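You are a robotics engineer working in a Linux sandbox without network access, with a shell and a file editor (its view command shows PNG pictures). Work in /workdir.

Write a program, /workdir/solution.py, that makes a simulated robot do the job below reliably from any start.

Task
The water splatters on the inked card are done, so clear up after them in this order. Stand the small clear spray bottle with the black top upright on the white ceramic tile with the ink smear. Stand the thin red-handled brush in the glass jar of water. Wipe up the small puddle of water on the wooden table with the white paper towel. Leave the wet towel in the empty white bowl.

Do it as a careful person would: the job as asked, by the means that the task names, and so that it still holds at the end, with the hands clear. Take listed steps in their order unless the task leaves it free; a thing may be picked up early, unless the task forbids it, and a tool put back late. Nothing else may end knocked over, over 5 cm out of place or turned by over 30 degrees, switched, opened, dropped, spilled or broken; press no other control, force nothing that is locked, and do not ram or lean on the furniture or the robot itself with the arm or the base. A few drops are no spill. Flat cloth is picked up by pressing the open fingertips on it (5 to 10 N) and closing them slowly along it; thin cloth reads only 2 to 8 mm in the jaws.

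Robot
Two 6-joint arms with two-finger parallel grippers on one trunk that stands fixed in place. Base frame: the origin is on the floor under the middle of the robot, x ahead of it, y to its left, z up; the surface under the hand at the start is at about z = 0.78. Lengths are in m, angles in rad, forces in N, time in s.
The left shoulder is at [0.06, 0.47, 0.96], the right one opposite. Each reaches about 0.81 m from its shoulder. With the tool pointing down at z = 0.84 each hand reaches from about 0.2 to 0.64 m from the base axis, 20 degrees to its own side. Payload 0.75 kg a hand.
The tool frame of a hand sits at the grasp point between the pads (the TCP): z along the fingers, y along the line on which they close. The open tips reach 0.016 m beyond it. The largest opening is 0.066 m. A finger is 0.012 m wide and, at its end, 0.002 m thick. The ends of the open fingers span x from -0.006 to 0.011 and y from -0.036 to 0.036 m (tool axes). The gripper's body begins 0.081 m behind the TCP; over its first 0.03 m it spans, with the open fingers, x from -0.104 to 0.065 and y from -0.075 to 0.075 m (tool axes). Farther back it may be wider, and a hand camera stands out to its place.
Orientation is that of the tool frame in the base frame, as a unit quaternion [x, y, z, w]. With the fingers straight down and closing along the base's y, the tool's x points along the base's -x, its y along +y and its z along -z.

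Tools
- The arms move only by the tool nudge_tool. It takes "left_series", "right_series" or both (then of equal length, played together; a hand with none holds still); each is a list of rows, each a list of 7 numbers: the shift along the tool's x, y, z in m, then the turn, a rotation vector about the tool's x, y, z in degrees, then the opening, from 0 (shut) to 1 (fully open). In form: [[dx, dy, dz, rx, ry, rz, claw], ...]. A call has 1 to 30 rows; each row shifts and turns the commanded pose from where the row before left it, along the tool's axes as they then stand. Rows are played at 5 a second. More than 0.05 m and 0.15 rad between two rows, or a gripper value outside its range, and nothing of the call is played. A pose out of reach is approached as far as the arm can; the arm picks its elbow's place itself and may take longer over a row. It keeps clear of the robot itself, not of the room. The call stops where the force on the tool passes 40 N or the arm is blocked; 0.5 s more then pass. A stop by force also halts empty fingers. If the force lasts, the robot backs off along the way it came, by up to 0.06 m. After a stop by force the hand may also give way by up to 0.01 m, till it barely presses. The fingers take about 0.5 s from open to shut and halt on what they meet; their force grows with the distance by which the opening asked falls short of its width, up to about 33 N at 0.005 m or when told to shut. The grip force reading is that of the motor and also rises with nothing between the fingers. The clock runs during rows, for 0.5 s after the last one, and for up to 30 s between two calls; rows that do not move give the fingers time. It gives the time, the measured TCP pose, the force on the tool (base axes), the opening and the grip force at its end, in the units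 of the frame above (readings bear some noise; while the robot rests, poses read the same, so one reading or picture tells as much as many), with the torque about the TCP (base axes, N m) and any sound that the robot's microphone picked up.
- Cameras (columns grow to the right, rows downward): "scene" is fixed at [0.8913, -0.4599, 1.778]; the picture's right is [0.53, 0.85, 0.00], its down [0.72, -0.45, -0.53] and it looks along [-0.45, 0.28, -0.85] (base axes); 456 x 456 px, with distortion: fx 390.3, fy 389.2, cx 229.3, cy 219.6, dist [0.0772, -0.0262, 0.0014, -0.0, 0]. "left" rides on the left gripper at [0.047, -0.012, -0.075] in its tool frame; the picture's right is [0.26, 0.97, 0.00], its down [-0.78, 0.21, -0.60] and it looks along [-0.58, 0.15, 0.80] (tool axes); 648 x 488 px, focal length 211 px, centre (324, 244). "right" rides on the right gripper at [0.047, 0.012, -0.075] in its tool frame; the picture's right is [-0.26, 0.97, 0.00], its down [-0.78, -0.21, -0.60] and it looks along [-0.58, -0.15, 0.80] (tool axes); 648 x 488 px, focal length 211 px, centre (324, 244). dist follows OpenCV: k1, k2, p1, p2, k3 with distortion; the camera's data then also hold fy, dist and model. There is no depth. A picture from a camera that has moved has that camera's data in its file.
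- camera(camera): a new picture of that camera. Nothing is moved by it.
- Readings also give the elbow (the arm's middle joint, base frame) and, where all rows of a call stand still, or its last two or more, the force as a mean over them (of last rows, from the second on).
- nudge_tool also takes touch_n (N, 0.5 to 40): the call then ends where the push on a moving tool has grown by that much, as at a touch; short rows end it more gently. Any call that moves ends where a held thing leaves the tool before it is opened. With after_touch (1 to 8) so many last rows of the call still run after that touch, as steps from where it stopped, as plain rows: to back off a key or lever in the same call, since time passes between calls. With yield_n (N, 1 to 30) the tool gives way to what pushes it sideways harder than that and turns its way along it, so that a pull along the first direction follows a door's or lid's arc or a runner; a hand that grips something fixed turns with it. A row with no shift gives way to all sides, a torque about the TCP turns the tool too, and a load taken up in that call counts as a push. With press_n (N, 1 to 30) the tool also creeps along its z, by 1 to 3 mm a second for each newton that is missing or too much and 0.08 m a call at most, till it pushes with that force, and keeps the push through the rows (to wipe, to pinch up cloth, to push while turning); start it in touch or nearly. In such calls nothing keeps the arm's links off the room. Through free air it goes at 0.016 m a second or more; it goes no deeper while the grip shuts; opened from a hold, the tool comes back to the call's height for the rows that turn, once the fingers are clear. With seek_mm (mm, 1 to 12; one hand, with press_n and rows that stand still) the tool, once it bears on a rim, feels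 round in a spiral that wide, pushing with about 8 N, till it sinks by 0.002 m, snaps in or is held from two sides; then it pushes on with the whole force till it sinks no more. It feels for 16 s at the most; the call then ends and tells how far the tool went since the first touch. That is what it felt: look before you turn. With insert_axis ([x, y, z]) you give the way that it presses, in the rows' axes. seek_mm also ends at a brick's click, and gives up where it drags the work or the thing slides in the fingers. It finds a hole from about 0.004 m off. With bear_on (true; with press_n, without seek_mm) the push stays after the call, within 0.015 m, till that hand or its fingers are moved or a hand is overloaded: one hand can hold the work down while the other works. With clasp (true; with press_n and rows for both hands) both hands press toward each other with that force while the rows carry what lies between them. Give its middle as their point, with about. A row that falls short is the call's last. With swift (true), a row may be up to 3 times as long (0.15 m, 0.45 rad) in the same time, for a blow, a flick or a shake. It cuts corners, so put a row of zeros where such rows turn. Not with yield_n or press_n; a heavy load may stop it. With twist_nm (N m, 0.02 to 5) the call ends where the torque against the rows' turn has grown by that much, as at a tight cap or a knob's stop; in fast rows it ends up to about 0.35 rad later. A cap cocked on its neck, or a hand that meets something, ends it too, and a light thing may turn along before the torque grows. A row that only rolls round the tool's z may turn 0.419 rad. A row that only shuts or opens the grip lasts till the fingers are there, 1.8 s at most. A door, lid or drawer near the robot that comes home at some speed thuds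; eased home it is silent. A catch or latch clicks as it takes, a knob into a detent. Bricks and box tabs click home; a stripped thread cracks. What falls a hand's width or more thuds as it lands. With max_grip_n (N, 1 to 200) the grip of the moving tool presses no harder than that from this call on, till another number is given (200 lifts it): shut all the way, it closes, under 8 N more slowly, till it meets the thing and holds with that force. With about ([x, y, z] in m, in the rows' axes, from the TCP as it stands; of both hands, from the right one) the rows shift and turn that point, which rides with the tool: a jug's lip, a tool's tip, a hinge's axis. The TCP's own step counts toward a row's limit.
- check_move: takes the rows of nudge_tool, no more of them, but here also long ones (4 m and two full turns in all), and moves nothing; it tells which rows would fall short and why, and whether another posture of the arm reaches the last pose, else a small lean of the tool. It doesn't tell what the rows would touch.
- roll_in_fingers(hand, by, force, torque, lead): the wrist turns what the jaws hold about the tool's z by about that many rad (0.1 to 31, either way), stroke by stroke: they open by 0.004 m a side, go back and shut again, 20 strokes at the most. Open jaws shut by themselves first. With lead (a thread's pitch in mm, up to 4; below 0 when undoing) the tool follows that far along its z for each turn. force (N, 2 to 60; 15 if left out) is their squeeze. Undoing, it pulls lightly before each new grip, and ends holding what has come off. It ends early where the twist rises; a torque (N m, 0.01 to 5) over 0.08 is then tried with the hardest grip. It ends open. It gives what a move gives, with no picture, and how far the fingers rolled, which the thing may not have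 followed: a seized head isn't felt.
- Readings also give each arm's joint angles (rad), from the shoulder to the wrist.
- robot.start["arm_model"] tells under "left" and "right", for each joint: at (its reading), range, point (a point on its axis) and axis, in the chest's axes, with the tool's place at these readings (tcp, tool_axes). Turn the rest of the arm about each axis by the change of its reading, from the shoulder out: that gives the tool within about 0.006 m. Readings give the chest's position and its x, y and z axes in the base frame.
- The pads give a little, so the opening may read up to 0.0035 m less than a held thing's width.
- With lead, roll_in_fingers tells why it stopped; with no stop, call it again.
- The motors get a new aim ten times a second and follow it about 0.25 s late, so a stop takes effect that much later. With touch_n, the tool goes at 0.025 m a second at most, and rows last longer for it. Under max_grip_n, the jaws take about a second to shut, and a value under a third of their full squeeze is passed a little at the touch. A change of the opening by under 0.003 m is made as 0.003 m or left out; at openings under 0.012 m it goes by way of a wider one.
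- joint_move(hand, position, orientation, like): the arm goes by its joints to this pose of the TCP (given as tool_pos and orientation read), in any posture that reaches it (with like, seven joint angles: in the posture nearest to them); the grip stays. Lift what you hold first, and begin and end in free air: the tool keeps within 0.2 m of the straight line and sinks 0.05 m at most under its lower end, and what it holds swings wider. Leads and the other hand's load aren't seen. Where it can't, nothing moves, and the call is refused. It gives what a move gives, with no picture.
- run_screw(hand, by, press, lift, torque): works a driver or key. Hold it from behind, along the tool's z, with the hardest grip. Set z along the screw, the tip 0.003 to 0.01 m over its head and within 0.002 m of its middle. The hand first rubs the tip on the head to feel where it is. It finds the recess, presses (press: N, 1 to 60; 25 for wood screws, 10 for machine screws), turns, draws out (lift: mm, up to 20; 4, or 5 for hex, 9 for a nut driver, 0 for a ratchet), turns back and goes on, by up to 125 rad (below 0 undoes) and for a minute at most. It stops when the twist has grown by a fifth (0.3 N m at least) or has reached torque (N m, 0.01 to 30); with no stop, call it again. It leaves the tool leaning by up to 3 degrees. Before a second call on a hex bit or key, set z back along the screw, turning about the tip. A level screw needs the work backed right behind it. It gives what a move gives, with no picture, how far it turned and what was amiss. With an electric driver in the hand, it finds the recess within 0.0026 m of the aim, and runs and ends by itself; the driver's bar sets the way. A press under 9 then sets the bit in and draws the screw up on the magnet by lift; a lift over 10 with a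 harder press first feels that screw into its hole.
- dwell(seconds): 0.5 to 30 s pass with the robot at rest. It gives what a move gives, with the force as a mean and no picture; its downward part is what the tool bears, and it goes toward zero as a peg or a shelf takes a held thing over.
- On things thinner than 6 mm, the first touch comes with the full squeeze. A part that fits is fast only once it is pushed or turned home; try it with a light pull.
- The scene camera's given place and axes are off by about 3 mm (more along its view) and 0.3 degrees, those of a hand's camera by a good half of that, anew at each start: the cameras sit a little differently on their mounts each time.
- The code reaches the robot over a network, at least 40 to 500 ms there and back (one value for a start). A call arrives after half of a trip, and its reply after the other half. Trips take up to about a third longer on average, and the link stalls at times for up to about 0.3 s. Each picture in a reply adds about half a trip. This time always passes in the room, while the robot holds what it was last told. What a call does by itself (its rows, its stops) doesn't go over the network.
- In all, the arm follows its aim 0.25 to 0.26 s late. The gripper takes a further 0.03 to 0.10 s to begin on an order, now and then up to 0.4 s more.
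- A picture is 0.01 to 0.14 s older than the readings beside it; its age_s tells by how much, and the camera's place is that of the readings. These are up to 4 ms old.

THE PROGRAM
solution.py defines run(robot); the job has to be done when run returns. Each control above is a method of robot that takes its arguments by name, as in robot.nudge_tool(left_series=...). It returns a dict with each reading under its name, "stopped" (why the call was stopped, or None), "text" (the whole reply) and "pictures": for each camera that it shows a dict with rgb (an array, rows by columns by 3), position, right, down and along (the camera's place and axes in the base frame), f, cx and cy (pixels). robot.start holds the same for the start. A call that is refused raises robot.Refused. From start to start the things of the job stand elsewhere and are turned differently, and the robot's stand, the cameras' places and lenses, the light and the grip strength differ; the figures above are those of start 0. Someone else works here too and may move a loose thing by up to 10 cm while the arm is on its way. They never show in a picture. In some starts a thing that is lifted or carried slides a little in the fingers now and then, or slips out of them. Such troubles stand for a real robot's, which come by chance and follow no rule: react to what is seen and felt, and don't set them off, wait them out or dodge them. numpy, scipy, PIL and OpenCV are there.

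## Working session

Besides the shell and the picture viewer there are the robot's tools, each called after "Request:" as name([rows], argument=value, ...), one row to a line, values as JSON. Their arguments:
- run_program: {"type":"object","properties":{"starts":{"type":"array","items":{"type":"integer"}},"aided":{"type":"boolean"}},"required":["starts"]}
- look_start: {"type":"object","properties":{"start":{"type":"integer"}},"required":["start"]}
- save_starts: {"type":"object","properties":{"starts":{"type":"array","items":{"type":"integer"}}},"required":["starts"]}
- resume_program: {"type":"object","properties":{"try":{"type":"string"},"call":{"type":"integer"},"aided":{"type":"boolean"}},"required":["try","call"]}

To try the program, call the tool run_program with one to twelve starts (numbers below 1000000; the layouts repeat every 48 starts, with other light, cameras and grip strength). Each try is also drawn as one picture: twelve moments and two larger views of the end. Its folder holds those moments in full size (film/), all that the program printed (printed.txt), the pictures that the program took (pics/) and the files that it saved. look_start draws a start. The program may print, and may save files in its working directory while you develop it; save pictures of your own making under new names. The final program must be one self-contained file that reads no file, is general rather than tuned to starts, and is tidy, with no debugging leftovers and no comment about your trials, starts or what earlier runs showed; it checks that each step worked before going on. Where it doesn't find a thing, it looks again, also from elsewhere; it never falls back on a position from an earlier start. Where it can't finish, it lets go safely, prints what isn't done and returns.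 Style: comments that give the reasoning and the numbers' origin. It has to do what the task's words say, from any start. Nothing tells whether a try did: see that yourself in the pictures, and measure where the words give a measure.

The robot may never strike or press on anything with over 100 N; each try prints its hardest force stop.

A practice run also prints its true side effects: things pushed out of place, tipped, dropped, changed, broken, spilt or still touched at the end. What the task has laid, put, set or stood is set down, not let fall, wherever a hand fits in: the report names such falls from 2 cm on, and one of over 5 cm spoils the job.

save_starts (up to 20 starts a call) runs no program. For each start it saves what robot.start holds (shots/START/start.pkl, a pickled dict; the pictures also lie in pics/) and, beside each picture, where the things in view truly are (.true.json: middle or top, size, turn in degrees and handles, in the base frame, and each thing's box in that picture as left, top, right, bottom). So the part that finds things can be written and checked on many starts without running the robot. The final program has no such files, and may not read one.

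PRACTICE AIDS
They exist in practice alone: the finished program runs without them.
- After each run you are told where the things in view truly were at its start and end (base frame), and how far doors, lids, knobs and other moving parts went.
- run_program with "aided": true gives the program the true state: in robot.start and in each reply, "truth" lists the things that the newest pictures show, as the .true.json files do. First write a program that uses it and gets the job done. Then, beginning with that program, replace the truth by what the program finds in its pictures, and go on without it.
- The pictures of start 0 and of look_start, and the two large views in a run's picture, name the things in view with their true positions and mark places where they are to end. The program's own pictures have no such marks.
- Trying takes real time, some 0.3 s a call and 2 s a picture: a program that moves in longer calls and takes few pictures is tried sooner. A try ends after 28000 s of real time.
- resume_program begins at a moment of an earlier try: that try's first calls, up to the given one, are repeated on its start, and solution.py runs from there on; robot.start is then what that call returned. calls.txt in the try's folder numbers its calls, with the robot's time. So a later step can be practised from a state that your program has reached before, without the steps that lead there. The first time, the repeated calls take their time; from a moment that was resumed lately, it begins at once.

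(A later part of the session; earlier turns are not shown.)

```bash
cd /workdir/dev && wc -l p1_base.py p2_find.py p3_arm.py p4_job.py dbg.py && cat p1_base.py
```

```text
  199 p1_base.py
  245 p2_find.py
  174 p3_arm.py
  572 p4_job.py
   67 dbg.py
 1257 total
import copy
import itertools
from collections import namedtuple

import cv2
import numpy as np
from scipy import ndimage
from scipy.spatial.transform import Rotation

TABLE = 0.78
UP = np.array([0.0, 0.0, 1.0])
DEG = np.pi / 180
FULL_OPENING = 0.066


class Trouble(Exception):
    """A step did not go as planned."""


def turn(vector):
    return Rotation.from_rotvec(vector).as_matrix()


def turn_of(matrix):
    return Rotation.from_matrix(matrix).as_rotvec()


def attitude(heading, lean):
    """Tool axes with the fingers leaning from straight down toward heading; jaws level."""
    return turn(UP * heading) @ turn([0, -lean, 0]) @ np.diag([-1.0, 1, -1])


def at(xy, z):
    return np.array([xy[0], xy[1], z])


def toward(heading):
    return np.stack([np.cos(heading), np.sin(heading), np.zeros_like(heading)], -1)


def heading_of(vector):
    return np.arctan2(vector[1], vector[0])


def apart(a, b):
    return np.linalg.norm(np.asarray(a)[..., :2] - np.asarray(b)[..., :2], axis=-1)


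def unit(vectors):
    return vectors / np.maximum(np.linalg.norm(vectors, axis=-1, keepdims=True), 1e-9)


def ramp(values, zero, one):
    return np.clip((values - zero) / (one - zero), 0, 1)


def blur(image, sigma):
    return cv2.GaussianBlur(np.asarray(image, np.float32), (0, 0), sigma)


def disc(size):
    return cv2.getStructuringElement(cv2.MORPH_ELLIPSE, (size, size))


def grow(mask, size):
    return cv2.dilate(mask.astype(np.uint8), disc(size)) > 0


def shrink(mask, size):
    return cv2.erode(mask.astype(np.uint8), disc(size)) > 0


CELL = 0.0025
GRID = np.dstack(np.meshgrid(np.arange(0.14, 0.9, CELL), np.arange(-0.75, 0.85, CELL), [TABLE], indexing="ij"))


def log_colour(rgb):
    r, g, b = np.moveaxis(np.log(rgb.astype(np.float32) + 12), -1, 0)
    return np.dstack([(r + g + b) / 3, r - b, r - g])


class View:
    """A picture with the place and the lens of its camera."""

    def __init__(self, picture, wood=None):
        self.rgb = picture["rgb"]
        self.place = np.array(picture["position"], float)
        self.axes = Rotation.from_matrix(np.transpose([picture[k] for k in ("right", "down", "along")])).as_matrix()
        self.focal = np.array([picture["f"], picture.get("fy", picture["f"])])
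        self.centre = np.array([picture["cx"], picture["cy"]], float)
        self.dist = np.array(picture.get("dist", np.zeros(5)), float)
        value = blur(self.rgb.max(2), 1)
        self.dark = value < 0.4 * np.percentile(value, 85)
        self.open = np.ones(value.shape, np.float32)
        self.free = (~grow(shrink(self.dark, 7), 13)).astype(np.float32)
        colour = log_colour(blur(self.rgb, 0.7))
        strip = GRID[32:136:4, 120:500:4]
        self.wood = np.median(self.sample(colour, strip)[self.sample(self.free, strip) > 0.99], 0) if wood is None else wood
        light, warm, pink = np.moveaxis(colour - self.wood, -1, 0)
        pale = -(warm + pink) / 0.45
        like_wood = (np.abs(pale) < 0.2) & ~self.dark
        light = light - (np.percentile(light[like_wood], 60) if like_wood.any() else 0)
        off_grey = pink - 0.36 * warm
        slope = np.sqrt(np.hypot(*np.gradient(light)) ** 2 + 0.15 * np.hypot(*np.gradient(pale)) ** 2)
        self.shades = {
            "edge": blur(slope / (blur(slope, 3) + 0.015), 0.8) / 2,
            "light": light,
            "pale": pale,
            "wet": pale - 1.3 * light,
            "white": ramp(pale, 0.55, 0.8) * ramp(pale, 1.55, 1.35) * ramp(light, -0.15, 0.05),
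            "grey": ramp(pale, 0.55, 0.8) * ramp(light, -0.9, -0.7),
            "blue": ramp(pale, 1.35, 1.7) * ramp(light, -0.6, -0.4),
            "black": ramp(light, -0.45, -1.0) * ramp(np.abs(off_grey), 0.25, 0.12),
            "dim": ramp(light, -0.15, -0.6) * ramp(off_grey, 0.25, 0.12),
            "red": ramp(off_grey, 0.04, 0.25) * ramp(warm, -0.2, 0.0),
            "purple": ramp(off_grey, 0.15, 0.25) * ramp(warm, -0.3, -0.45),
        }

    def project(self, points):
        local = (points - self.place) @ self.axes
        depth = np.maximum(local[..., 2], 1e-3)
        x, y = local[..., 0] / depth, local[..., 1] / depth
        k1, k2, p1, p2, k3 = self.dist
        r2 = np.minimum(x * x + y * y, 1.2)
        gain = 1 + r2 * (k1 + r2 * (k2 + r2 * k3))
        pixels = np.stack([x * gain + 2 * p1 * x * y + p2 * (r2 + 2 * x * x),
                           y * gain + p1 * (r2 + 2 * y * y) + 2 * p2 * x * y], -1) * self.focal + self.centre
        return np.where(local[..., 2:] > 1e-3, np.clip(pixels, -1e4, 1e4), -1e4).astype(np.float32)

    def rays(self, pixels):
        flat = (pixels - self.centre) / self.focal
        return np.concatenate([flat, np.ones_like(flat[..., :1])], -1) @ self.axes.T

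    def sample(self, image, points):
        return cv2.remap(np.asarray(image, np.float32), self.project(points), None, cv2.INTER_LINEAR)

    def without(self, bodies):
        view = copy.copy(self)
        view.open = self.open.copy()
        for corners in bodies:
            ahead = corners[(corners - self.place) @ self.axes[:, 2] > 0.002]
            if len(ahead):
                cv2.fillConvexPoly(view.open, cv2.convexHull(self.project(ahead).astype(np.int32)), 0)
        view.free = self.free * view.open
        return view

    def moved(self, change, pivot):
        view = copy.copy(self)
        rotation = turn(change[3:])
        view.place, view.axes = pivot + change[:3] + rotation @ (self.place - pivot), rotation @ self.axes
        return view


FINGER = np.array([[0.012, 0, 0.017], [-0.007, 0, 0.017], [-0.016, 0, -0.04], [-0.016, 0, -0.085],
                   [0.022, 0.003, -0.02], [0.028, 0.025, -0.037], [0.028, 0.05, -0.06], [0, 0.05, -0.085]])


def align(view, scene, pivot, doubt):
    scale = 3
    height, width = np.array(view.rgb.shape[:2]) // scale

    def reduced(image):
        whole = np.asarray(image, np.float32)[:height * scale, :width * scale]
        return cv2.resize(whole, (width, height), interpolation=cv2.INTER_AREA)

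    def detail(image, mask, sigma):
        fine, coarse = (blur(image * mask[..., None], s) / (blur(mask, s)[..., None] + 1e-4) for s in (sigma, 4 * sigma))
        return (fine - coarse) * [1, 1.5, 2]

    seen, known = log_colour(reduced(view.rgb)), log_colour(scene.rgb)
    free = reduced(view.free) > 0.99
    scene_free = ~grow(shrink(scene.dark, 3), 7)
    pixels = np.dstack(np.meshgrid(np.arange(width), np.arange(height))) * scale + (scale - 1) / 2
    change, prior = np.zeros(6), np.linalg.inv(doubt)
    levels = [5] * 6 + [3] * 6 if np.trace(doubt[3:, 3:]) > (2 * DEG) ** 2 else [2.5] * 3
    for sigma in levels + [1.5] * 5 + [1] * 7:
        trial = view.moved(change, pivot)
        rays = trial.rays(pixels)
        points = trial.place + rays * ((TABLE - trial.place[2]) / np.minimum(rays[..., 2:], -1e-3))
        mask = (free & (unit(rays)[..., 2] < -0.15) & (points[..., 0] > 0.2) & (points[..., 0] < 0.98)
                & (scene.sample(scene_free, points) > 0.99))
        inner = shrink(mask, 3)
        if inner.sum() < 1500:
            return change, doubt, 0.0
        a, b = detail(seen, mask, sigma), detail(scene.sample(known, points), mask, sigma)
        down, right = (g[inner][..., None] for g in np.gradient((a + b) / 2, axis=(0, 1)))
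        local = (points[inner] - trial.place) @ trial.axes
        du, dv = (view.focal[i] / scale * (trial.axes[:, i] - trial.axes[:, 2] * local[:, [i]] / local[:, 2:]) / local[:, 2:]
                  for i in (0, 1))
        slope = right * du[:, None] + down * dv[:, None]
        jacobian = np.concatenate([slope, np.cross((points[inner] - pivot - change[:3])[:, None], slope)], 2)
        misfit = blur(((a - b) ** 2).sum(2) * mask, 2 * sigma)[inner] / blur(mask, 2 * sigma)[inner]
        weighted = (jacobian / ((misfit + 0.02 ** 2) * 12 * sigma ** 2)[:, None, None]).reshape(-1, 6)
        information = weighted.T @ jacobian.reshape(-1, 6)
        change = change + 1.3 * np.linalg.solve(information + prior, weighted.T @ (a - b)[inner].ravel() - prior @ change)
    a, b = np.tanh(a[inner] / 0.15).ravel(), np.tanh(b[inner] / 0.15).ravel()
    return change, np.linalg.inv(information + prior), a @ b / np.sqrt((a @ a) * (b @ b))
```

```bash
cd /workdir/dev && cat p2_find.py
```

```text
Band = namedtuple("Band", "shade heights radii weight")
Rod = namedtuple("Rod", "foot axis score")

BOTTLE_RADIUS = 0.0165
BOTTLE = [
    Band("black", [0.090, 0.094, 0.098, 0.109, 0.114, 0.122, 0.127], [0.0165, 0.0165, 0.016, 0.011, 0.011, 0.007, 0.007], 1.0),
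    Band("black", [0.017, 0.024, 0.031], [0.0165] * 3, 0.3),
    Band("black", [0.058, 0.066, 0.074, 0.082], [0.0165] * 4, -0.4),
    Band("black", [0.135, 0.14, 0.15], [0.007] * 3, -0.3),
]
HELD_BOTTLE = [BOTTLE[0]._replace(weight=0.4), Band("edge", np.linspace(0.005, 0.06, 14), [0.016] * 14, 1.0)]
NOT_A_PLUG = Band("grey", [0.03, 0.045, 0.06, 0.075], [0.042] * 4, -0.4)
BRUSH = [
    Band("red", np.linspace(0.05, 0.169, 12), np.interp(np.arange(12), [0, 3, 11], [0.0035, 0.004, 0.0018]), 1.0),
    Band("red", [0.036, 0.044, 0.175, 0.183], [0.002] * 4, -0.3),
    Band("dim", [0.010, 0.015, 0.020], [0.003, 0.0035, 0.0035], 0.25),
]


def rod_score(view, model, feet, axes):
    """How well a round body fits the picture, for each of many poses, and how much of it is in sight."""
    score, sight = 0.0, []
    for band in model:
        centres = feet[:, None] + axes[:, None] * np.asarray(band.heights)[:, None]
        rays = centres - view.place
        distance = np.linalg.norm(rays, axis=-1, keepdims=True)
        side = unit(np.cross(axes[:, None], rays))
        front = np.cross(axes[:, None], side)
        radius, pixel = np.asarray(band.radii)[:, None], distance / view.focal[0]
        shade = view.shades[band.shade] * view.open

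        def mean(points):
            points = points.reshape(len(feet), -1, 3)
            seen = view.sample(view.open, points).mean(1)
            return view.sample(shade, points).mean(1) / np.maximum(seen, 0.3), seen

        if band.weight < 0:
            sideways = ramp(-(unit(rays) * front).sum(-1).mean(1), 0.2, 0.6)
            score = score + band.weight * sideways * mean(np.stack([centres + 0.7 * radius * (front + s * side) for s in (1, -1)], 1))[0]
            continue
        slant = np.clip(radius / np.maximum(-(rays * front).sum(-1, keepdims=True), 1e-6), 0, 0.9)
        steps = 1.5 * pixel + radius * [0, 0.3, 0.7]
        edges = [(slant * front + sign * np.sqrt(1 - slant ** 2) * side)[:, :, None] for sign in (1, -1)]
        if band.shade == "edge":
            score = score + band.weight * mean(np.stack([centres + edge[:, :, 0] * radius for edge in edges], 1))[0]
            continue
        inside, seen = mean(np.stack([centres[:, :, None] + edge * np.maximum(radius - steps, 0)[..., None] for edge in edges], 1))
        outside = mean(np.stack([centres[:, :, None] + edge * (radius + steps)[..., None] for edge in edges], 1))[0]
        score = score + band.weight * (inside - outside)
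        sight.append(seen)
    return score, sight[0]


def fit_rod(views, model, pose_of, guesses, spread):
    def scores(trials):
        feet, axes = np.broadcast_arrays(*pose_of(trials))
        score, sight = np.moveaxis([rod_score(view, model, feet, axes) for view in views], 1, 0)
        return (score * sight).sum(0) / np.maximum(sight.sum(0), 0.7)

    chance = np.random.default_rng(0)
    if len(guesses) == 0:
        return Rod(np.zeros(3), UP, -1.0)
    guesses = chance.permutation(guesses)[:24000]
    best = guesses[np.argmax(np.concatenate([scores(part) for part in np.array_split(guesses, len(guesses) // 3000 + 1)]))]
    scatter = np.diag(np.square(spread))
    for _ in range(9):
        trials = np.vstack([best, chance.multivariate_normal(best, scatter, 300)])
        values = scores(trials)
        leaders = trials[np.argsort(-values)[:25]]
        best, scatter = leaders[0], 1.3 * np.cov(leaders.T)
    foot, axis = np.broadcast_arrays(*pose_of(leaders.mean(0)[None]))
    return Rod(foot[0], axis[0], values.max())


def spots(views, shade, height, stride, allowed):
    points = GRID[::stride, ::stride] + UP * height
    hits = sum(view.sample(view.shades[shade] * view.open, points) > 0.35 for view in views)
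    return points[(hits > 0) & allowed[::stride, ::stride]][:, :2]


def with_headings(places, count):
    return np.c_[np.repeat(places, count, 0), np.tile(np.arange(count) * 2 * np.pi / count, len(places))]


def lying(height, middle):
    return lambda p: (np.c_[p[:, :2], np.full(len(p), TABLE + height)] - middle * toward(p[:, 2]), toward(p[:, 2]))


def find_standing_bottle(views, allowed, model=BOTTLE):
    return fit_rod(views, model, lambda p: (np.c_[p, np.full(len(p), TABLE + 0.003)], UP),
                   spots(views, "black", 0.1, 2, allowed), [0.004, 0.004])


def find_bottle(views, allowed):
    guesses = with_headings(spots(views, "black", BOTTLE_RADIUS, 3, allowed), 16)
    fallen = fit_rod(views, BOTTLE + [NOT_A_PLUG], lying(BOTTLE_RADIUS, 0.1), guesses, [0.005, 0.005, 0.2])
    return max(find_standing_bottle(views, allowed), fallen, key=lambda rod: rod.score + 0.1 * rod.axis[2])


def find_lying_brush(views, allowed):
    return fit_rod(views, BRUSH, lying(0.004, 0.11), with_headings(spots(views, "red", 0.004, 1, allowed), 60), [0.005, 0.005, 0.05])


def find_brush_in_jar(views, jar):
    def pose_of(p):
        foot, rim = (np.c_[jar[:2] + np.clip(part, -0.036, 0.036), np.full(len(p), TABLE + z)]
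                     for part, z in ((p[:, :2], JAR_FLOOR), (p[:, 2:], JAR_HEIGHT)))
        return foot, unit(rim - foot)

    return fit_rod(views, BRUSH, pose_of, np.random.default_rng(0).uniform(-0.034, 0.034, (12000, 4)), [0.004] * 4)


def refind_rod(views, model, rod, shifts, hinge, pivot):
    def pose_of(p):
        rotations = turn(p[:, :1] * hinge)
        return pivot + rotations @ (rod.foot - pivot) + p[:, 1:] @ shifts, rotations @ rod.axis

    guesses = np.random.default_rng(0).uniform(-1, 1, (2000, 1 + len(shifts)))
    return fit_rod(views, model, lambda p: pose_of(np.clip(p, -1.3, 1.3)), guesses, np.full(1 + len(shifts), 0.25))


def stencil(radius):
    steps = np.arange(-int(radius / CELL) - 1, int(radius / CELL) + 2) * CELL
    return steps[:, None] + 1j * steps[None, :]


def around(image, inner, outer):
    ring = (np.abs(stencil(outer)) >= inner) & (np.abs(stencil(outer)) <= outer)
    return cv2.filter2D(np.asarray(image, np.float32), -1, (ring / ring.sum()).astype(np.float32), borderType=cv2.BORDER_CONSTANT)


def rim_score(view, radius, height):
    points = GRID + UP * height
    seen = shrink(view.sample(view.free, points) > 0.99, 3)
    slope = np.dot(np.dstack(np.gradient(view.sample(view.shades["light"], points))), [1, 1j])
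    grain = seen * slope ** 2 / (blur(np.abs(slope) ** 2, 1) + 0.02 ** 2)
    offsets = stencil(radius + 2 * CELL)
    ring = ramp(np.abs(np.abs(offsets) - radius), 2 * CELL, 0.5 * CELL)
    kernel = ring / ring.sum() * np.exp(2j * np.angle(offsets))
    return sum(cv2.filter2D(part(grain).astype(np.float32), -1, part(kernel).astype(np.float32)) for part in (np.real, np.imag))


def ring_mean(view, image, inner, outer, height):
    points = GRID + UP * height
    seen = around(view.sample(view.free, points), inner, outer)
    return around(view.sample(image * view.free, points), inner, outer) / np.maximum(seen, 0.3), seen


Place = namedtuple("Place", "centre score")
JAR_RADIUS, JAR_HEIGHT, JAR_FLOOR, WATER_HEIGHT = 0.034, 0.086, 0.007, 0.043
BOWL_RADIUS, BOWL_HEIGHT = 0.077, 0.046
TILE_HALF, TILE_HEIGHT = 0.055, 0.007


def jar_score(view):
    pale, light = view.shades["pale"], view.shades["light"]
    glassy = ramp(pale, 0.1, 0.35) * ramp(light, -0.8, -0.55) * (1 - view.shades["purple"]) * (1 - view.shades["blue"])
    inside, sight = ring_mean(view, glassy, 0, JAR_RADIUS, WATER_HEIGHT)
    outside = ring_mean(view, glassy, JAR_RADIUS, JAR_RADIUS + 0.015, WATER_HEIGHT)[0]
    rims = rim_score(view, 0.033, JAR_HEIGHT) + (rim_score(view, 0.031, WATER_HEIGHT) + rim_score(view, 0.032, 0.003)) / 2
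    return (inside - outside + rims) / 2, sight


def bowl_score(view):
    inside, sight = ring_mean(view, view.shades["grey"], 0, BOWL_RADIUS, BOWL_HEIGHT)
    outside = ring_mean(view, view.shades["grey"], BOWL_RADIUS, BOWL_RADIUS + 0.015, BOWL_HEIGHT)[0]
    return (inside - outside + rim_score(view, BOWL_RADIUS, BOWL_HEIGHT)) / 2, sight


def tile_score(view):
    glaze = np.minimum(view.shades["grey"] * ramp(view.shades["light"], -0.5, -0.3), 1)
    inside, sight = ring_mean(view, glaze, 0, TILE_HALF, TILE_HEIGHT)
    outside = ring_mean(view, glaze, 1.15 * TILE_HALF, 1.5 * TILE_HALF, TILE_HEIGHT)[0]
    smear = ring_mean(view, view.shades["blue"], 0, 0.03, TILE_HEIGHT)[0]
    border = ring_mean(view, view.shades["white"], 0.035, 0.05, TILE_HEIGHT)[0]
    return (inside - outside) * ramp(smear, 0, 0.04) * ramp(border, 0.2, 0.6), sight


def puddle_score(view):
    wet = np.clip(view.shades["wet"], -0.3, 0.45)
    inside, sight = ring_mean(view, wet, 0, 0.022, 0)
    outside = ring_mean(view, wet, 0.04, 0.06, 0)[0]
    strange = ring_mean(view, ramp(np.abs(view.shades["wet"]), 0.25, 0.5), 0.04, 0.06, 0)[0]
    solid = ring_mean(view, ramp(view.shades["light"], -0.2, -0.35), 0, 0.022, 0)[0]
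    return (inside - outside) / 0.35 * ramp(strange + solid, 0.5, 0.1), sight


PLACE_SCORES = {"jar": jar_score, "bowl": bowl_score, "tile": tile_score, "puddle": puddle_score}


def place_map(views, name):
    scores, sights = np.moveaxis([PLACE_SCORES[name](view) for view in views], 1, 0)
    sights = sights * [ramp(unit(view.place - GRID)[..., 2], 0.25, 0.5) for view in views]
    return (scores * sights).sum(0) / np.maximum(sights.sum(0), 0.7), sights.sum(0)


def peak(scores):
    return Place(GRID[np.unravel_index(np.argmax(scores), scores.shape)], scores.max())


def chart(views, shade, height=0.0):
    """A shade seen from above: the least that any view shows there (NaN where none sees)."""
    points = GRID + UP * height
    return np.fmin.reduce([np.where((view.sample(view.free, points) > 0.99) & (unit(view.place - points)[..., 2] > 0.4),
                                    view.sample(view.shades[shade], points), np.nan) for view in views])


def blobs(mask):
    labels, count = ndimage.label(grow(shrink(mask, 5), 5))
    return [ndimage.binary_fill_holes(labels == label) for label in range(1, count + 1)]


Sheet = namedtuple("Sheet", "centre score mask")


def largest_sheet(mask):
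    found = [blob for blob in blobs(mask) if blob.sum() * CELL ** 2 < 0.036]
    if not found:
        return Sheet(None, 0.0, None)
    mask = max(found, key=np.sum)
    return Sheet(GRID[mask].mean(0), mask.sum() * CELL ** 2, mask)


def find_creases(view, bowl):
    points = GRID + UP * BOWL_HEIGHT / 2
    slope = np.hypot(*np.gradient(view.sample(blur(view.shades["light"], 1), points)))
    inside = shrink(view.sample(view.open, points) > 0.99, 7) & (apart(GRID, bowl) < 0.055)
    return largest_sheet(grow((slope > 0.07) & inside, 7))


def find_water(view, wood):
    """Wet cells of the table, and the cells that this view can judge."""
    pale, light = (view.sample(view.shades[shade], GRID) for shade in ("pale", "light"))
    bare = wood & shrink(view.sample(view.free, GRID) > 0.99, 5) & ~grow(shrink(blur(pale, 1) > 0.55, 5), 15)
    bare &= bare.sum(1, keepdims=True) > 50

    def excess(image, window):
        result = np.zeros_like(image)
        for row in np.flatnonzero(bare.any(1)):
            values = image[row, bare[row]]
            result[row, bare[row]] = values - ndimage.median_filter(values, window, mode="nearest")
        return blur(result, 1)

    broad, small = (excess(pale, window) - 2 * np.maximum(excess(light, window), 0) for window in (71, 25))
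    return bare & ((broad > 0.11) | (small > 0.06)), bare
```

```bash
cd /workdir/dev && cat p3_arm.py; cat dbg.py; cat b.sh sm.sh lg.sh
```

```text
class Arm:
    JOINTS = [0, 1, 3, 4, 5, 6]
    FAULT_SIZES = np.r_[np.array([1.5, 1.5, 1.5, 4, 3, 3]) * DEG, [1.5 * DEG] * 3, [0.012, 0.012, 0.004], [0.002] * 3]

    def __init__(self, robot, side):
        self.robot, self.side = robot, side
        start = robot.start
        model = start["arm_model"][side]
        chest = np.array(start["chest position"])
        self.zero, self.limits, hinges, pins = (np.array(model[k])[self.JOINTS] for k in ("at", "range", "axis", "point"))
        self.hinges, self.pins = unit(hinges), pins + chest
        self.shoulder = self.pins[1]
        self.zero_pose = np.array(model["tcp"]) + chest, Rotation.from_matrix(np.transpose(model["tool_axes"])).as_matrix()
        self.faults = np.zeros(15)
        self.fixes = []
        self.claw = 1.0
        self.drag = np.array([0, 0.3, 0, 0, 0, 0])
        self.read(start)
        view = View(start["pictures"][side])
        tcp, axes = self.read_pose
        self.wood, self.mount = view.wood, (axes.T @ (view.place - tcp), axes.T @ view.axes)

    def read(self, reply):
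        self.joints = np.array(reply[self.side + "_joint angles"])[self.JOINTS]
        self.opening = reply[self.side + "_opening"]
        self.elbow = np.array(reply[self.side + "_elbow"])
        self.read_pose = np.array(reply[self.side + "_tool_pos"]), Rotation.from_quat(reply[self.side + "_orientation"]).as_matrix()

    def nominal(self, joints):
        axes, shift, hinges, pins = np.eye(3), np.zeros(3), [], []
        for hinge, pin, rotation in zip(self.hinges, self.pins, turn(self.hinges * (joints - self.zero)[:, None])):
            hinges.append(axes @ hinge)
            pins.append(axes @ pin + shift)
            axes, shift = axes @ rotation, shift + axes @ (pin - rotation @ pin)
        tcp = axes @ self.zero_pose[0] + shift
        return tcp, axes @ self.zero_pose[1], np.hstack([np.cross(hinges, tcp - np.array(pins)), hinges]).T

    def actual(self, joints, faults=None):
        faults = self.faults if faults is None else faults
        lever = self.nominal(joints)[2][2]
        give = np.array([0, faults[6], faults[7], faults[8], faults[8], 0])
        tcp, axes, jacobian = self.nominal(joints + faults[:6] - give * lever)
        return tcp + faults[9:12], axes, jacobian

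    def pose(self):
        return self.actual(self.joints)[:2]

    def lens(self, joints, faults):
        tcp, axes, _ = self.actual(joints, faults)
        return tcp + axes @ (self.mount[0] + faults[12:]), axes @ self.mount[1]

    def look(self, reply=None):
        view = View((reply or self.robot.camera(camera=self.side))["pictures"][self.side], self.wood)
        view.place, view.axes = self.mount
        view = view.without([(FINGER + [0, self.opening / 2, 0]) * [1, side, 1] for side in (1, -1)])
        view.joints = self.joints
        view.place, view.axes = self.lens(self.joints, self.faults)
        return view

    def calibrate(self, views, scene):
        earlier = self.fixes
        for shift, spin in [(0.004, 1.0)] if earlier else [(0.02, 6.0), (0.008, 2.0), (0.004, 1.0)]:
            self.fixes = list(earlier)
            for view in views:
                change, spread, match = align(view, scene, view.place, np.diag([shift] * 3 + [spin * DEG] * 3) ** 2)
                if match > 0.45:
                    seen = view.moved(change, view.place)
                    noise = 4 * spread + np.diag([0.0015] * 3 + [0.4 * DEG] * 3) ** 2
                    self.fixes.append((view.joints, seen.place, seen.axes, np.linalg.inv(noise)))
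            self.refit()
            for view in views:
                view.place, view.axes = self.lens(view.joints, self.faults)

    def refit(self):
        for tolerance in (1e4, 100, 20, 10, 10):
            information = np.diag(self.FAULT_SIZES ** -2)
            pull = -information @ self.faults
            for joints, place, axes, weight in self.fixes:
                poses = [self.lens(joints, self.faults + nudge) for nudge in np.eye(16, 15) * 1e-4]
                misses = np.array([np.r_[place - p, turn_of(axes @ a.T)] for p, a in poses])
                miss, slope = misses[15], (misses[15] - misses[:15]) / 1e-4
                weight = weight / (1 + miss @ weight @ miss / tolerance)
                information, pull = information + slope @ weight @ slope.T, pull + slope @ weight @ miss
            self.faults = self.faults + np.linalg.solve(information, pull)

    def solve(self, tcp, axes, joints):
        for _ in range(25):
            now, now_axes, jacobian = self.actual(joints)
            miss = np.r_[tcp - now, turn_of(axes @ now_axes.T)]
            if np.abs(miss).max() < 3e-4:
                return joints
            step = jacobian.T @ np.linalg.solve(jacobian @ jacobian.T + 1e-4 * np.eye(6), miss)
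            joints = np.clip(joints + step * min(1, 0.5 / np.abs(step).max()), *self.limits.T)
        return None

    def bearing(self, point):
        return heading_of(point - self.shoulder)

    def span(self, tcp, axes):
        return np.linalg.norm(tcp - 0.2 * axes[:, 2] - self.shoulder)

    def posture(self, tcp, axes):
        joints = np.array([self.bearing(tcp - 0.2 * axes[:, 2]) * self.hinges[0, 2], 0.3, 1.5, 0, 1.0, 0])
        across = self.actual(joints)[1].T @ axes
        joints[5] = np.arctan2(across[1, 0] - across[0, 1], across[0, 0] + across[1, 1]) * np.sign(self.hinges[5] @ self.zero_pose[1][:, 2])
        return self.solve(tcp, axes, np.clip(joints, *self.limits.T))

    def strain(self, tcp, axes):
        joints = self.posture(tcp, axes) if self.span(tcp, axes) < 0.63 else None
        if joints is None:
            return np.inf
        room = np.minimum(joints - self.limits[:, 0], self.limits[:, 1] - joints).min()
        column = apart(tcp - 0.2 * axes[:, 2], self.shoulder)
        excess = [(1.1 - joints[2]) / 0.2, (0.85 - joints[2]) / 0.05, (joints[2] - 2.3) / 0.15, (0.4 - joints[4]) / 0.15, (abs(joints[3]) - 1.2) / 0.4,
                  (0.3 - room) / 0.1, (0.2 - column) / 0.04]
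        return (np.maximum(excess, 0) ** 2).sum()

    def command(self, joints):
        lever = abs(self.nominal(joints)[2][2, 1])
        friction = np.array([0.25, 0.5 + 1.3 * lever, 0.5, 0.3, 0.35, 0.2])
        sag = np.array([0, 2.4 * lever - 0.5, 0, 0, 0, 0])
        return self.nominal(joints + (self.drag * friction - sag) * DEG)[:2]

    def play(self, rows, **options):
        for first in range(0, len(rows), 30):
            reply = self.robot.nudge_tool(**{self.side + "_series": np.array(rows[first:first + 30]).tolist()}, **options)
            self.read(reply)
            if reply["stopped"]:
                raise Trouble(reply["stopped"])

    def move(self, tcp, axes=None, step=0.025, claw=None):
        here, here_axes = self.pose()
        axes = here_axes if axes is None else axes
        begin, end = self.joints, self.posture(tcp, axes)
        if end is None:
            raise Trouble("a pose is out of reach")
        self.claw = self.claw if claw is None else claw
        count = int(max(np.linalg.norm(tcp - here) / step, np.abs(end - begin).max() / 0.12,
                        np.linalg.norm(turn_of(here_axes.T @ axes)) / 0.11)) + 1
        rows, before, (last, last_axes) = [], begin, self.command(begin)
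        for part in np.arange(1, count + 1) / count:
            between = begin + part * (end - begin)
            joints = self.solve(here + part * (tcp - here), self.actual(between)[1], between)
            joints = between if joints is None else joints
            self.drag = np.clip(self.drag + (joints - before) / (0.2 * DEG), -1, 1)
            point, point_axes = self.command(joints)
            shift, spin = point - last, turn_of(last_axes.T @ point_axes)
            parts = int(max(np.linalg.norm(shift) / 0.045, np.linalg.norm(spin) / 0.14)) + 1
            rows += [np.r_[(last_axes @ turn(spin * i / parts)).T @ shift / parts, spin / parts / DEG, self.claw] for i in range(parts)]
            before, last, last_axes = joints, point, point_axes
        self.play(rows)

    def settle(self, tcp, axes, step=0.01, within=0.003):
        for _ in range(3):
            self.move(tcp, axes, step)
            if np.linalg.norm(tcp - self.pose()[0]) < within:
                break

    def jaws(self, claw, rows, press=None, **options):
        if press:
            options.update(press_n=press, insert_axis=(-self.pose()[1][2]).tolist())
        values = np.linspace(claw if claw == self.claw else np.clip(self.opening / FULL_OPENING, 0, 1), claw, rows + 1)[1:-1]
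        self.claw = claw
        self.play([np.r_[np.zeros(6), value] for value in [*values[values * FULL_OPENING > 0.012], claw, claw]], **options)

    def touch_down(self, force):
        for index in range(5):
            height = self.pose()[0][2]
            self.jaws(self.claw, 4, press=force)
            if index and self.pose()[0][2] > height - 0.0007:
                return
        raise Trouble("the fingertips do not meet the table")


# ---------------- debugging hooks (not part of the final file)
import pickle, time, traceback
np.set_printoptions(precision=3, suppress=True, linewidth=250)
REC = []; TRUE = {}; HOOK = []
class Proxy:
    def __init__(s, robot): s.r = robot; s.start = robot.start; s.Refused = robot.Refused; s.keep('start', {}, robot.start)
    def keep(s, name, kw, rep):
        for t in rep.get('truth') or []: TRUE[t['name']] = t
        rep = dict(rep); rep['pictures'] = {c: {k: v for k, v in p.items() if k != 'rgb'} for c, p in (rep.get('pictures') or {}).items()}
        REC.append((name, kw, rep))
    def __getattr__(s, name):
        def call(**kw):
            rep = getattr(s.r, name)(**kw); s.keep(name, kw, rep); return rep
        return call
def wrap(owner, name, after):
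    f = getattr(owner, name) if owner else globals()[name]
    def g(*a, **k):
        try: r = f(*a, **k)
        except Trouble as e:
            if name in ('move', 'jaws'): after(None, *a, **k)
            raise
        after(r, *a, **k)
        for h in HOOK: h(name, r, a, k)
        return r
    setattr(owner, name, g) if owner else globals().__setitem__(name, g)
def state(s):
    r = [x[2] for x in REC if 'clock' in x[2] and s.side + '_force' in x[2]][-1]
    return '#%d %.0fs %s' % (len(REC) - 1, r['clock'], s.side[0]), 'q%s F%s o%.4f' % (s.joints.round(1), np.round(r[s.side + '_force']).astype(int), s.opening)
def _move(r, s, tcp, axes=None, *a, **k):
    p, A = s.pose(); h, t = state(s)
    print(h, 'move', tcp, 'err', np.round((p - tcp) * 1e3).astype(int), '' if axes is None else '%.1f' % (np.linalg.norm(turn_of(axes.T @ A)) / DEG), 'lean %.0f' % (np.arccos(-A[2, 2]) / DEG), t)
wrap(Arm, 'move', _move)
wrap(Arm, 'jaws', lambda r, s, *a, **k: print(state(s)[0], 'jaws', a, k, s.pose()[0], state(s)[1]))
if 0: wrap(None, 'align', lambda r, *a: print('   align %.2f' % r[2], (r[0][:3] * 1e3).round(0), (r[0][3:] / DEG).round(1)))
wrap(Arm, 'calibrate', lambda r, s, *a: print('   faults', s.side[0], (s.faults[:9] / DEG).round(1), (s.faults[9:] * 1e3).round(0)))
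NAMES = dict(bottle='mister bottle', brush='round brush', jar='water jar', bowl='water dish', tile='palette tile', towel='paper towel')
def tr(name):
    t = TRUE.get(NAMES.get(name)); return '' if not t else 'TRUE %s yaw %s tilt %s z %s' % (t['centre'], t.get('yaw'), t.get('tilt'), t.get('foot_top_z', t.get('top_z')))
wrap(Job, 'note', lambda r, s, name, f: print('   #%d note' % (len(REC) - 1), name, r, '%.3f' % f.score, s.last_seen.get(name), getattr(f, 'axis', ''), tr(name)))
def _refind(r, views, model, rod, *a):
    n = 'bottle' if model is BOTTLE else 'brush'; c = 0.0515 if n == 'bottle' else 0.086
    print('   #%d refind' % (len(REC) - 1), n, '%.2f' % r.score, 'c', r.foot + c * r.axis, 'foot', r.foot, 'd', ((r.foot - rod.foot) * 1e3).round(0), 'ang %.1f' % (np.arccos(min(1, r.axis @ rod.axis)) / DEG), 'tilt %.0f' % (np.arccos(min(1, r.axis[2])) / DEG), tr(n))
wrap(None, 'refind_rod', _refind)
def _feel(r, s, *a):
    name = s.load.name; r = s.load.rod; t = TRUE.get(NAMES[name]); arm = s.load[0]; p, A = arm.pose()
    if t: print('   INHAND', name, ((A.T @ (t['centre'] - p + arm.faults[9:12])) * 1e3).round(0), 'belief', ((r.foot + r.axis * (0.0515 if name == 'bottle' else 0.086)) * 1e3).round(0), 'tilt %.0f' % (np.arccos((A @ r.axis)[2]) / DEG))
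wrap(Job, 'check_seat', _feel)
EYES = []
def _eyes(kind):
    def f(r, s, *a):
        L = s.load
        EYES.append(dict(kind=kind, views=[(len(REC) - len(r) + i, v.place, v.axes, np.packbits(v.open > 0.5), v.wood) for i, v in enumerate(r)], true=dict(TRUE), seen=dict(s.last_seen),
                         posts={k: tuple(p) for k, p in s.posts.items()}, masks={k: np.packbits(getattr(s, k)) for k in ('not_wood', 'look_alikes', 'water') if hasattr(s, k)},
                         args=a, load=L and (L.name, L.rod and tuple(L.rod), L.arm.pose())))
    return f
wrap(Job, 'all_eyes', _eyes('eyes')); wrap(Job, 'overlook', _eyes('over'))
_run = run
def run(robot):
    t0 = time.process_time()
    try: _run(Proxy(robot))
    except EOFError: raise
    except Exception: print(traceback.format_exc())
    finally:
        print('cpu %.0f calls %d' % (time.process_time() - t0, len(REC)))
        if type(robot).__name__ != 'Replay': pickle.dump(REC, open('rec.pkl', 'wb')); pickle.dump(EYES, open('eyes.pkl', 'wb')); print(' ' * 3000)
cd /workdir/dev; cat p1_base.py p2_find.py p3_arm.py p4_job.py > clean.py; cat clean.py dbg.py > full.py
if [ "$1" = clean ]; then cp clean.py ../solution.py; else cp full.py ../solution.py; fi
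python -c "import full"
# summary of a run
for d in $(ls -d ../runs/$(printf %03d $1)_start* | sort -t t -k3 -n); do echo -n "== ${d##*start}: "; grep -E "${2:-TROUBLE|FAILED|water|overhang|Error|NOT DONE}" $d/printed.txt | sed -E 's/  */ /g; s/\[ /[/g; s/ \]/]/g; s/\. / /g; s/\.\]/]/g; s/([0-9]\.[0-9]{3})[0-9]+/\1/g' | cut -c1-110 | tr '\n' '|'; echo; done
# usage: lg.sh run start [from to] [pattern-to-drop] [width]
cat ../runs/$(printf %03d $1)_start$2/printed.txt | awk -v a=${3:-0} -v b=${4:-9999} '{ if (match($0,/#[0-9]+/)) n=substr($0,RSTART+1,RLENGTH-1)+0; if (n>=a && n<=b) print }' | grep -Ev "${5:- move |faults}" | sed -E 's/  */ /g; s/\[ /[/g; s/ \]/]/g; s/([0-9])\. /\1 /g; s/\.\]/]/g; s/([^0-9])0\./\1./g; s/foot \[[^]]*\] //; s/yaw [^ ]* //; s/ z \[.*//; s/,//g; s/\{.*\}//' | cut -c1-${6:-150}
```

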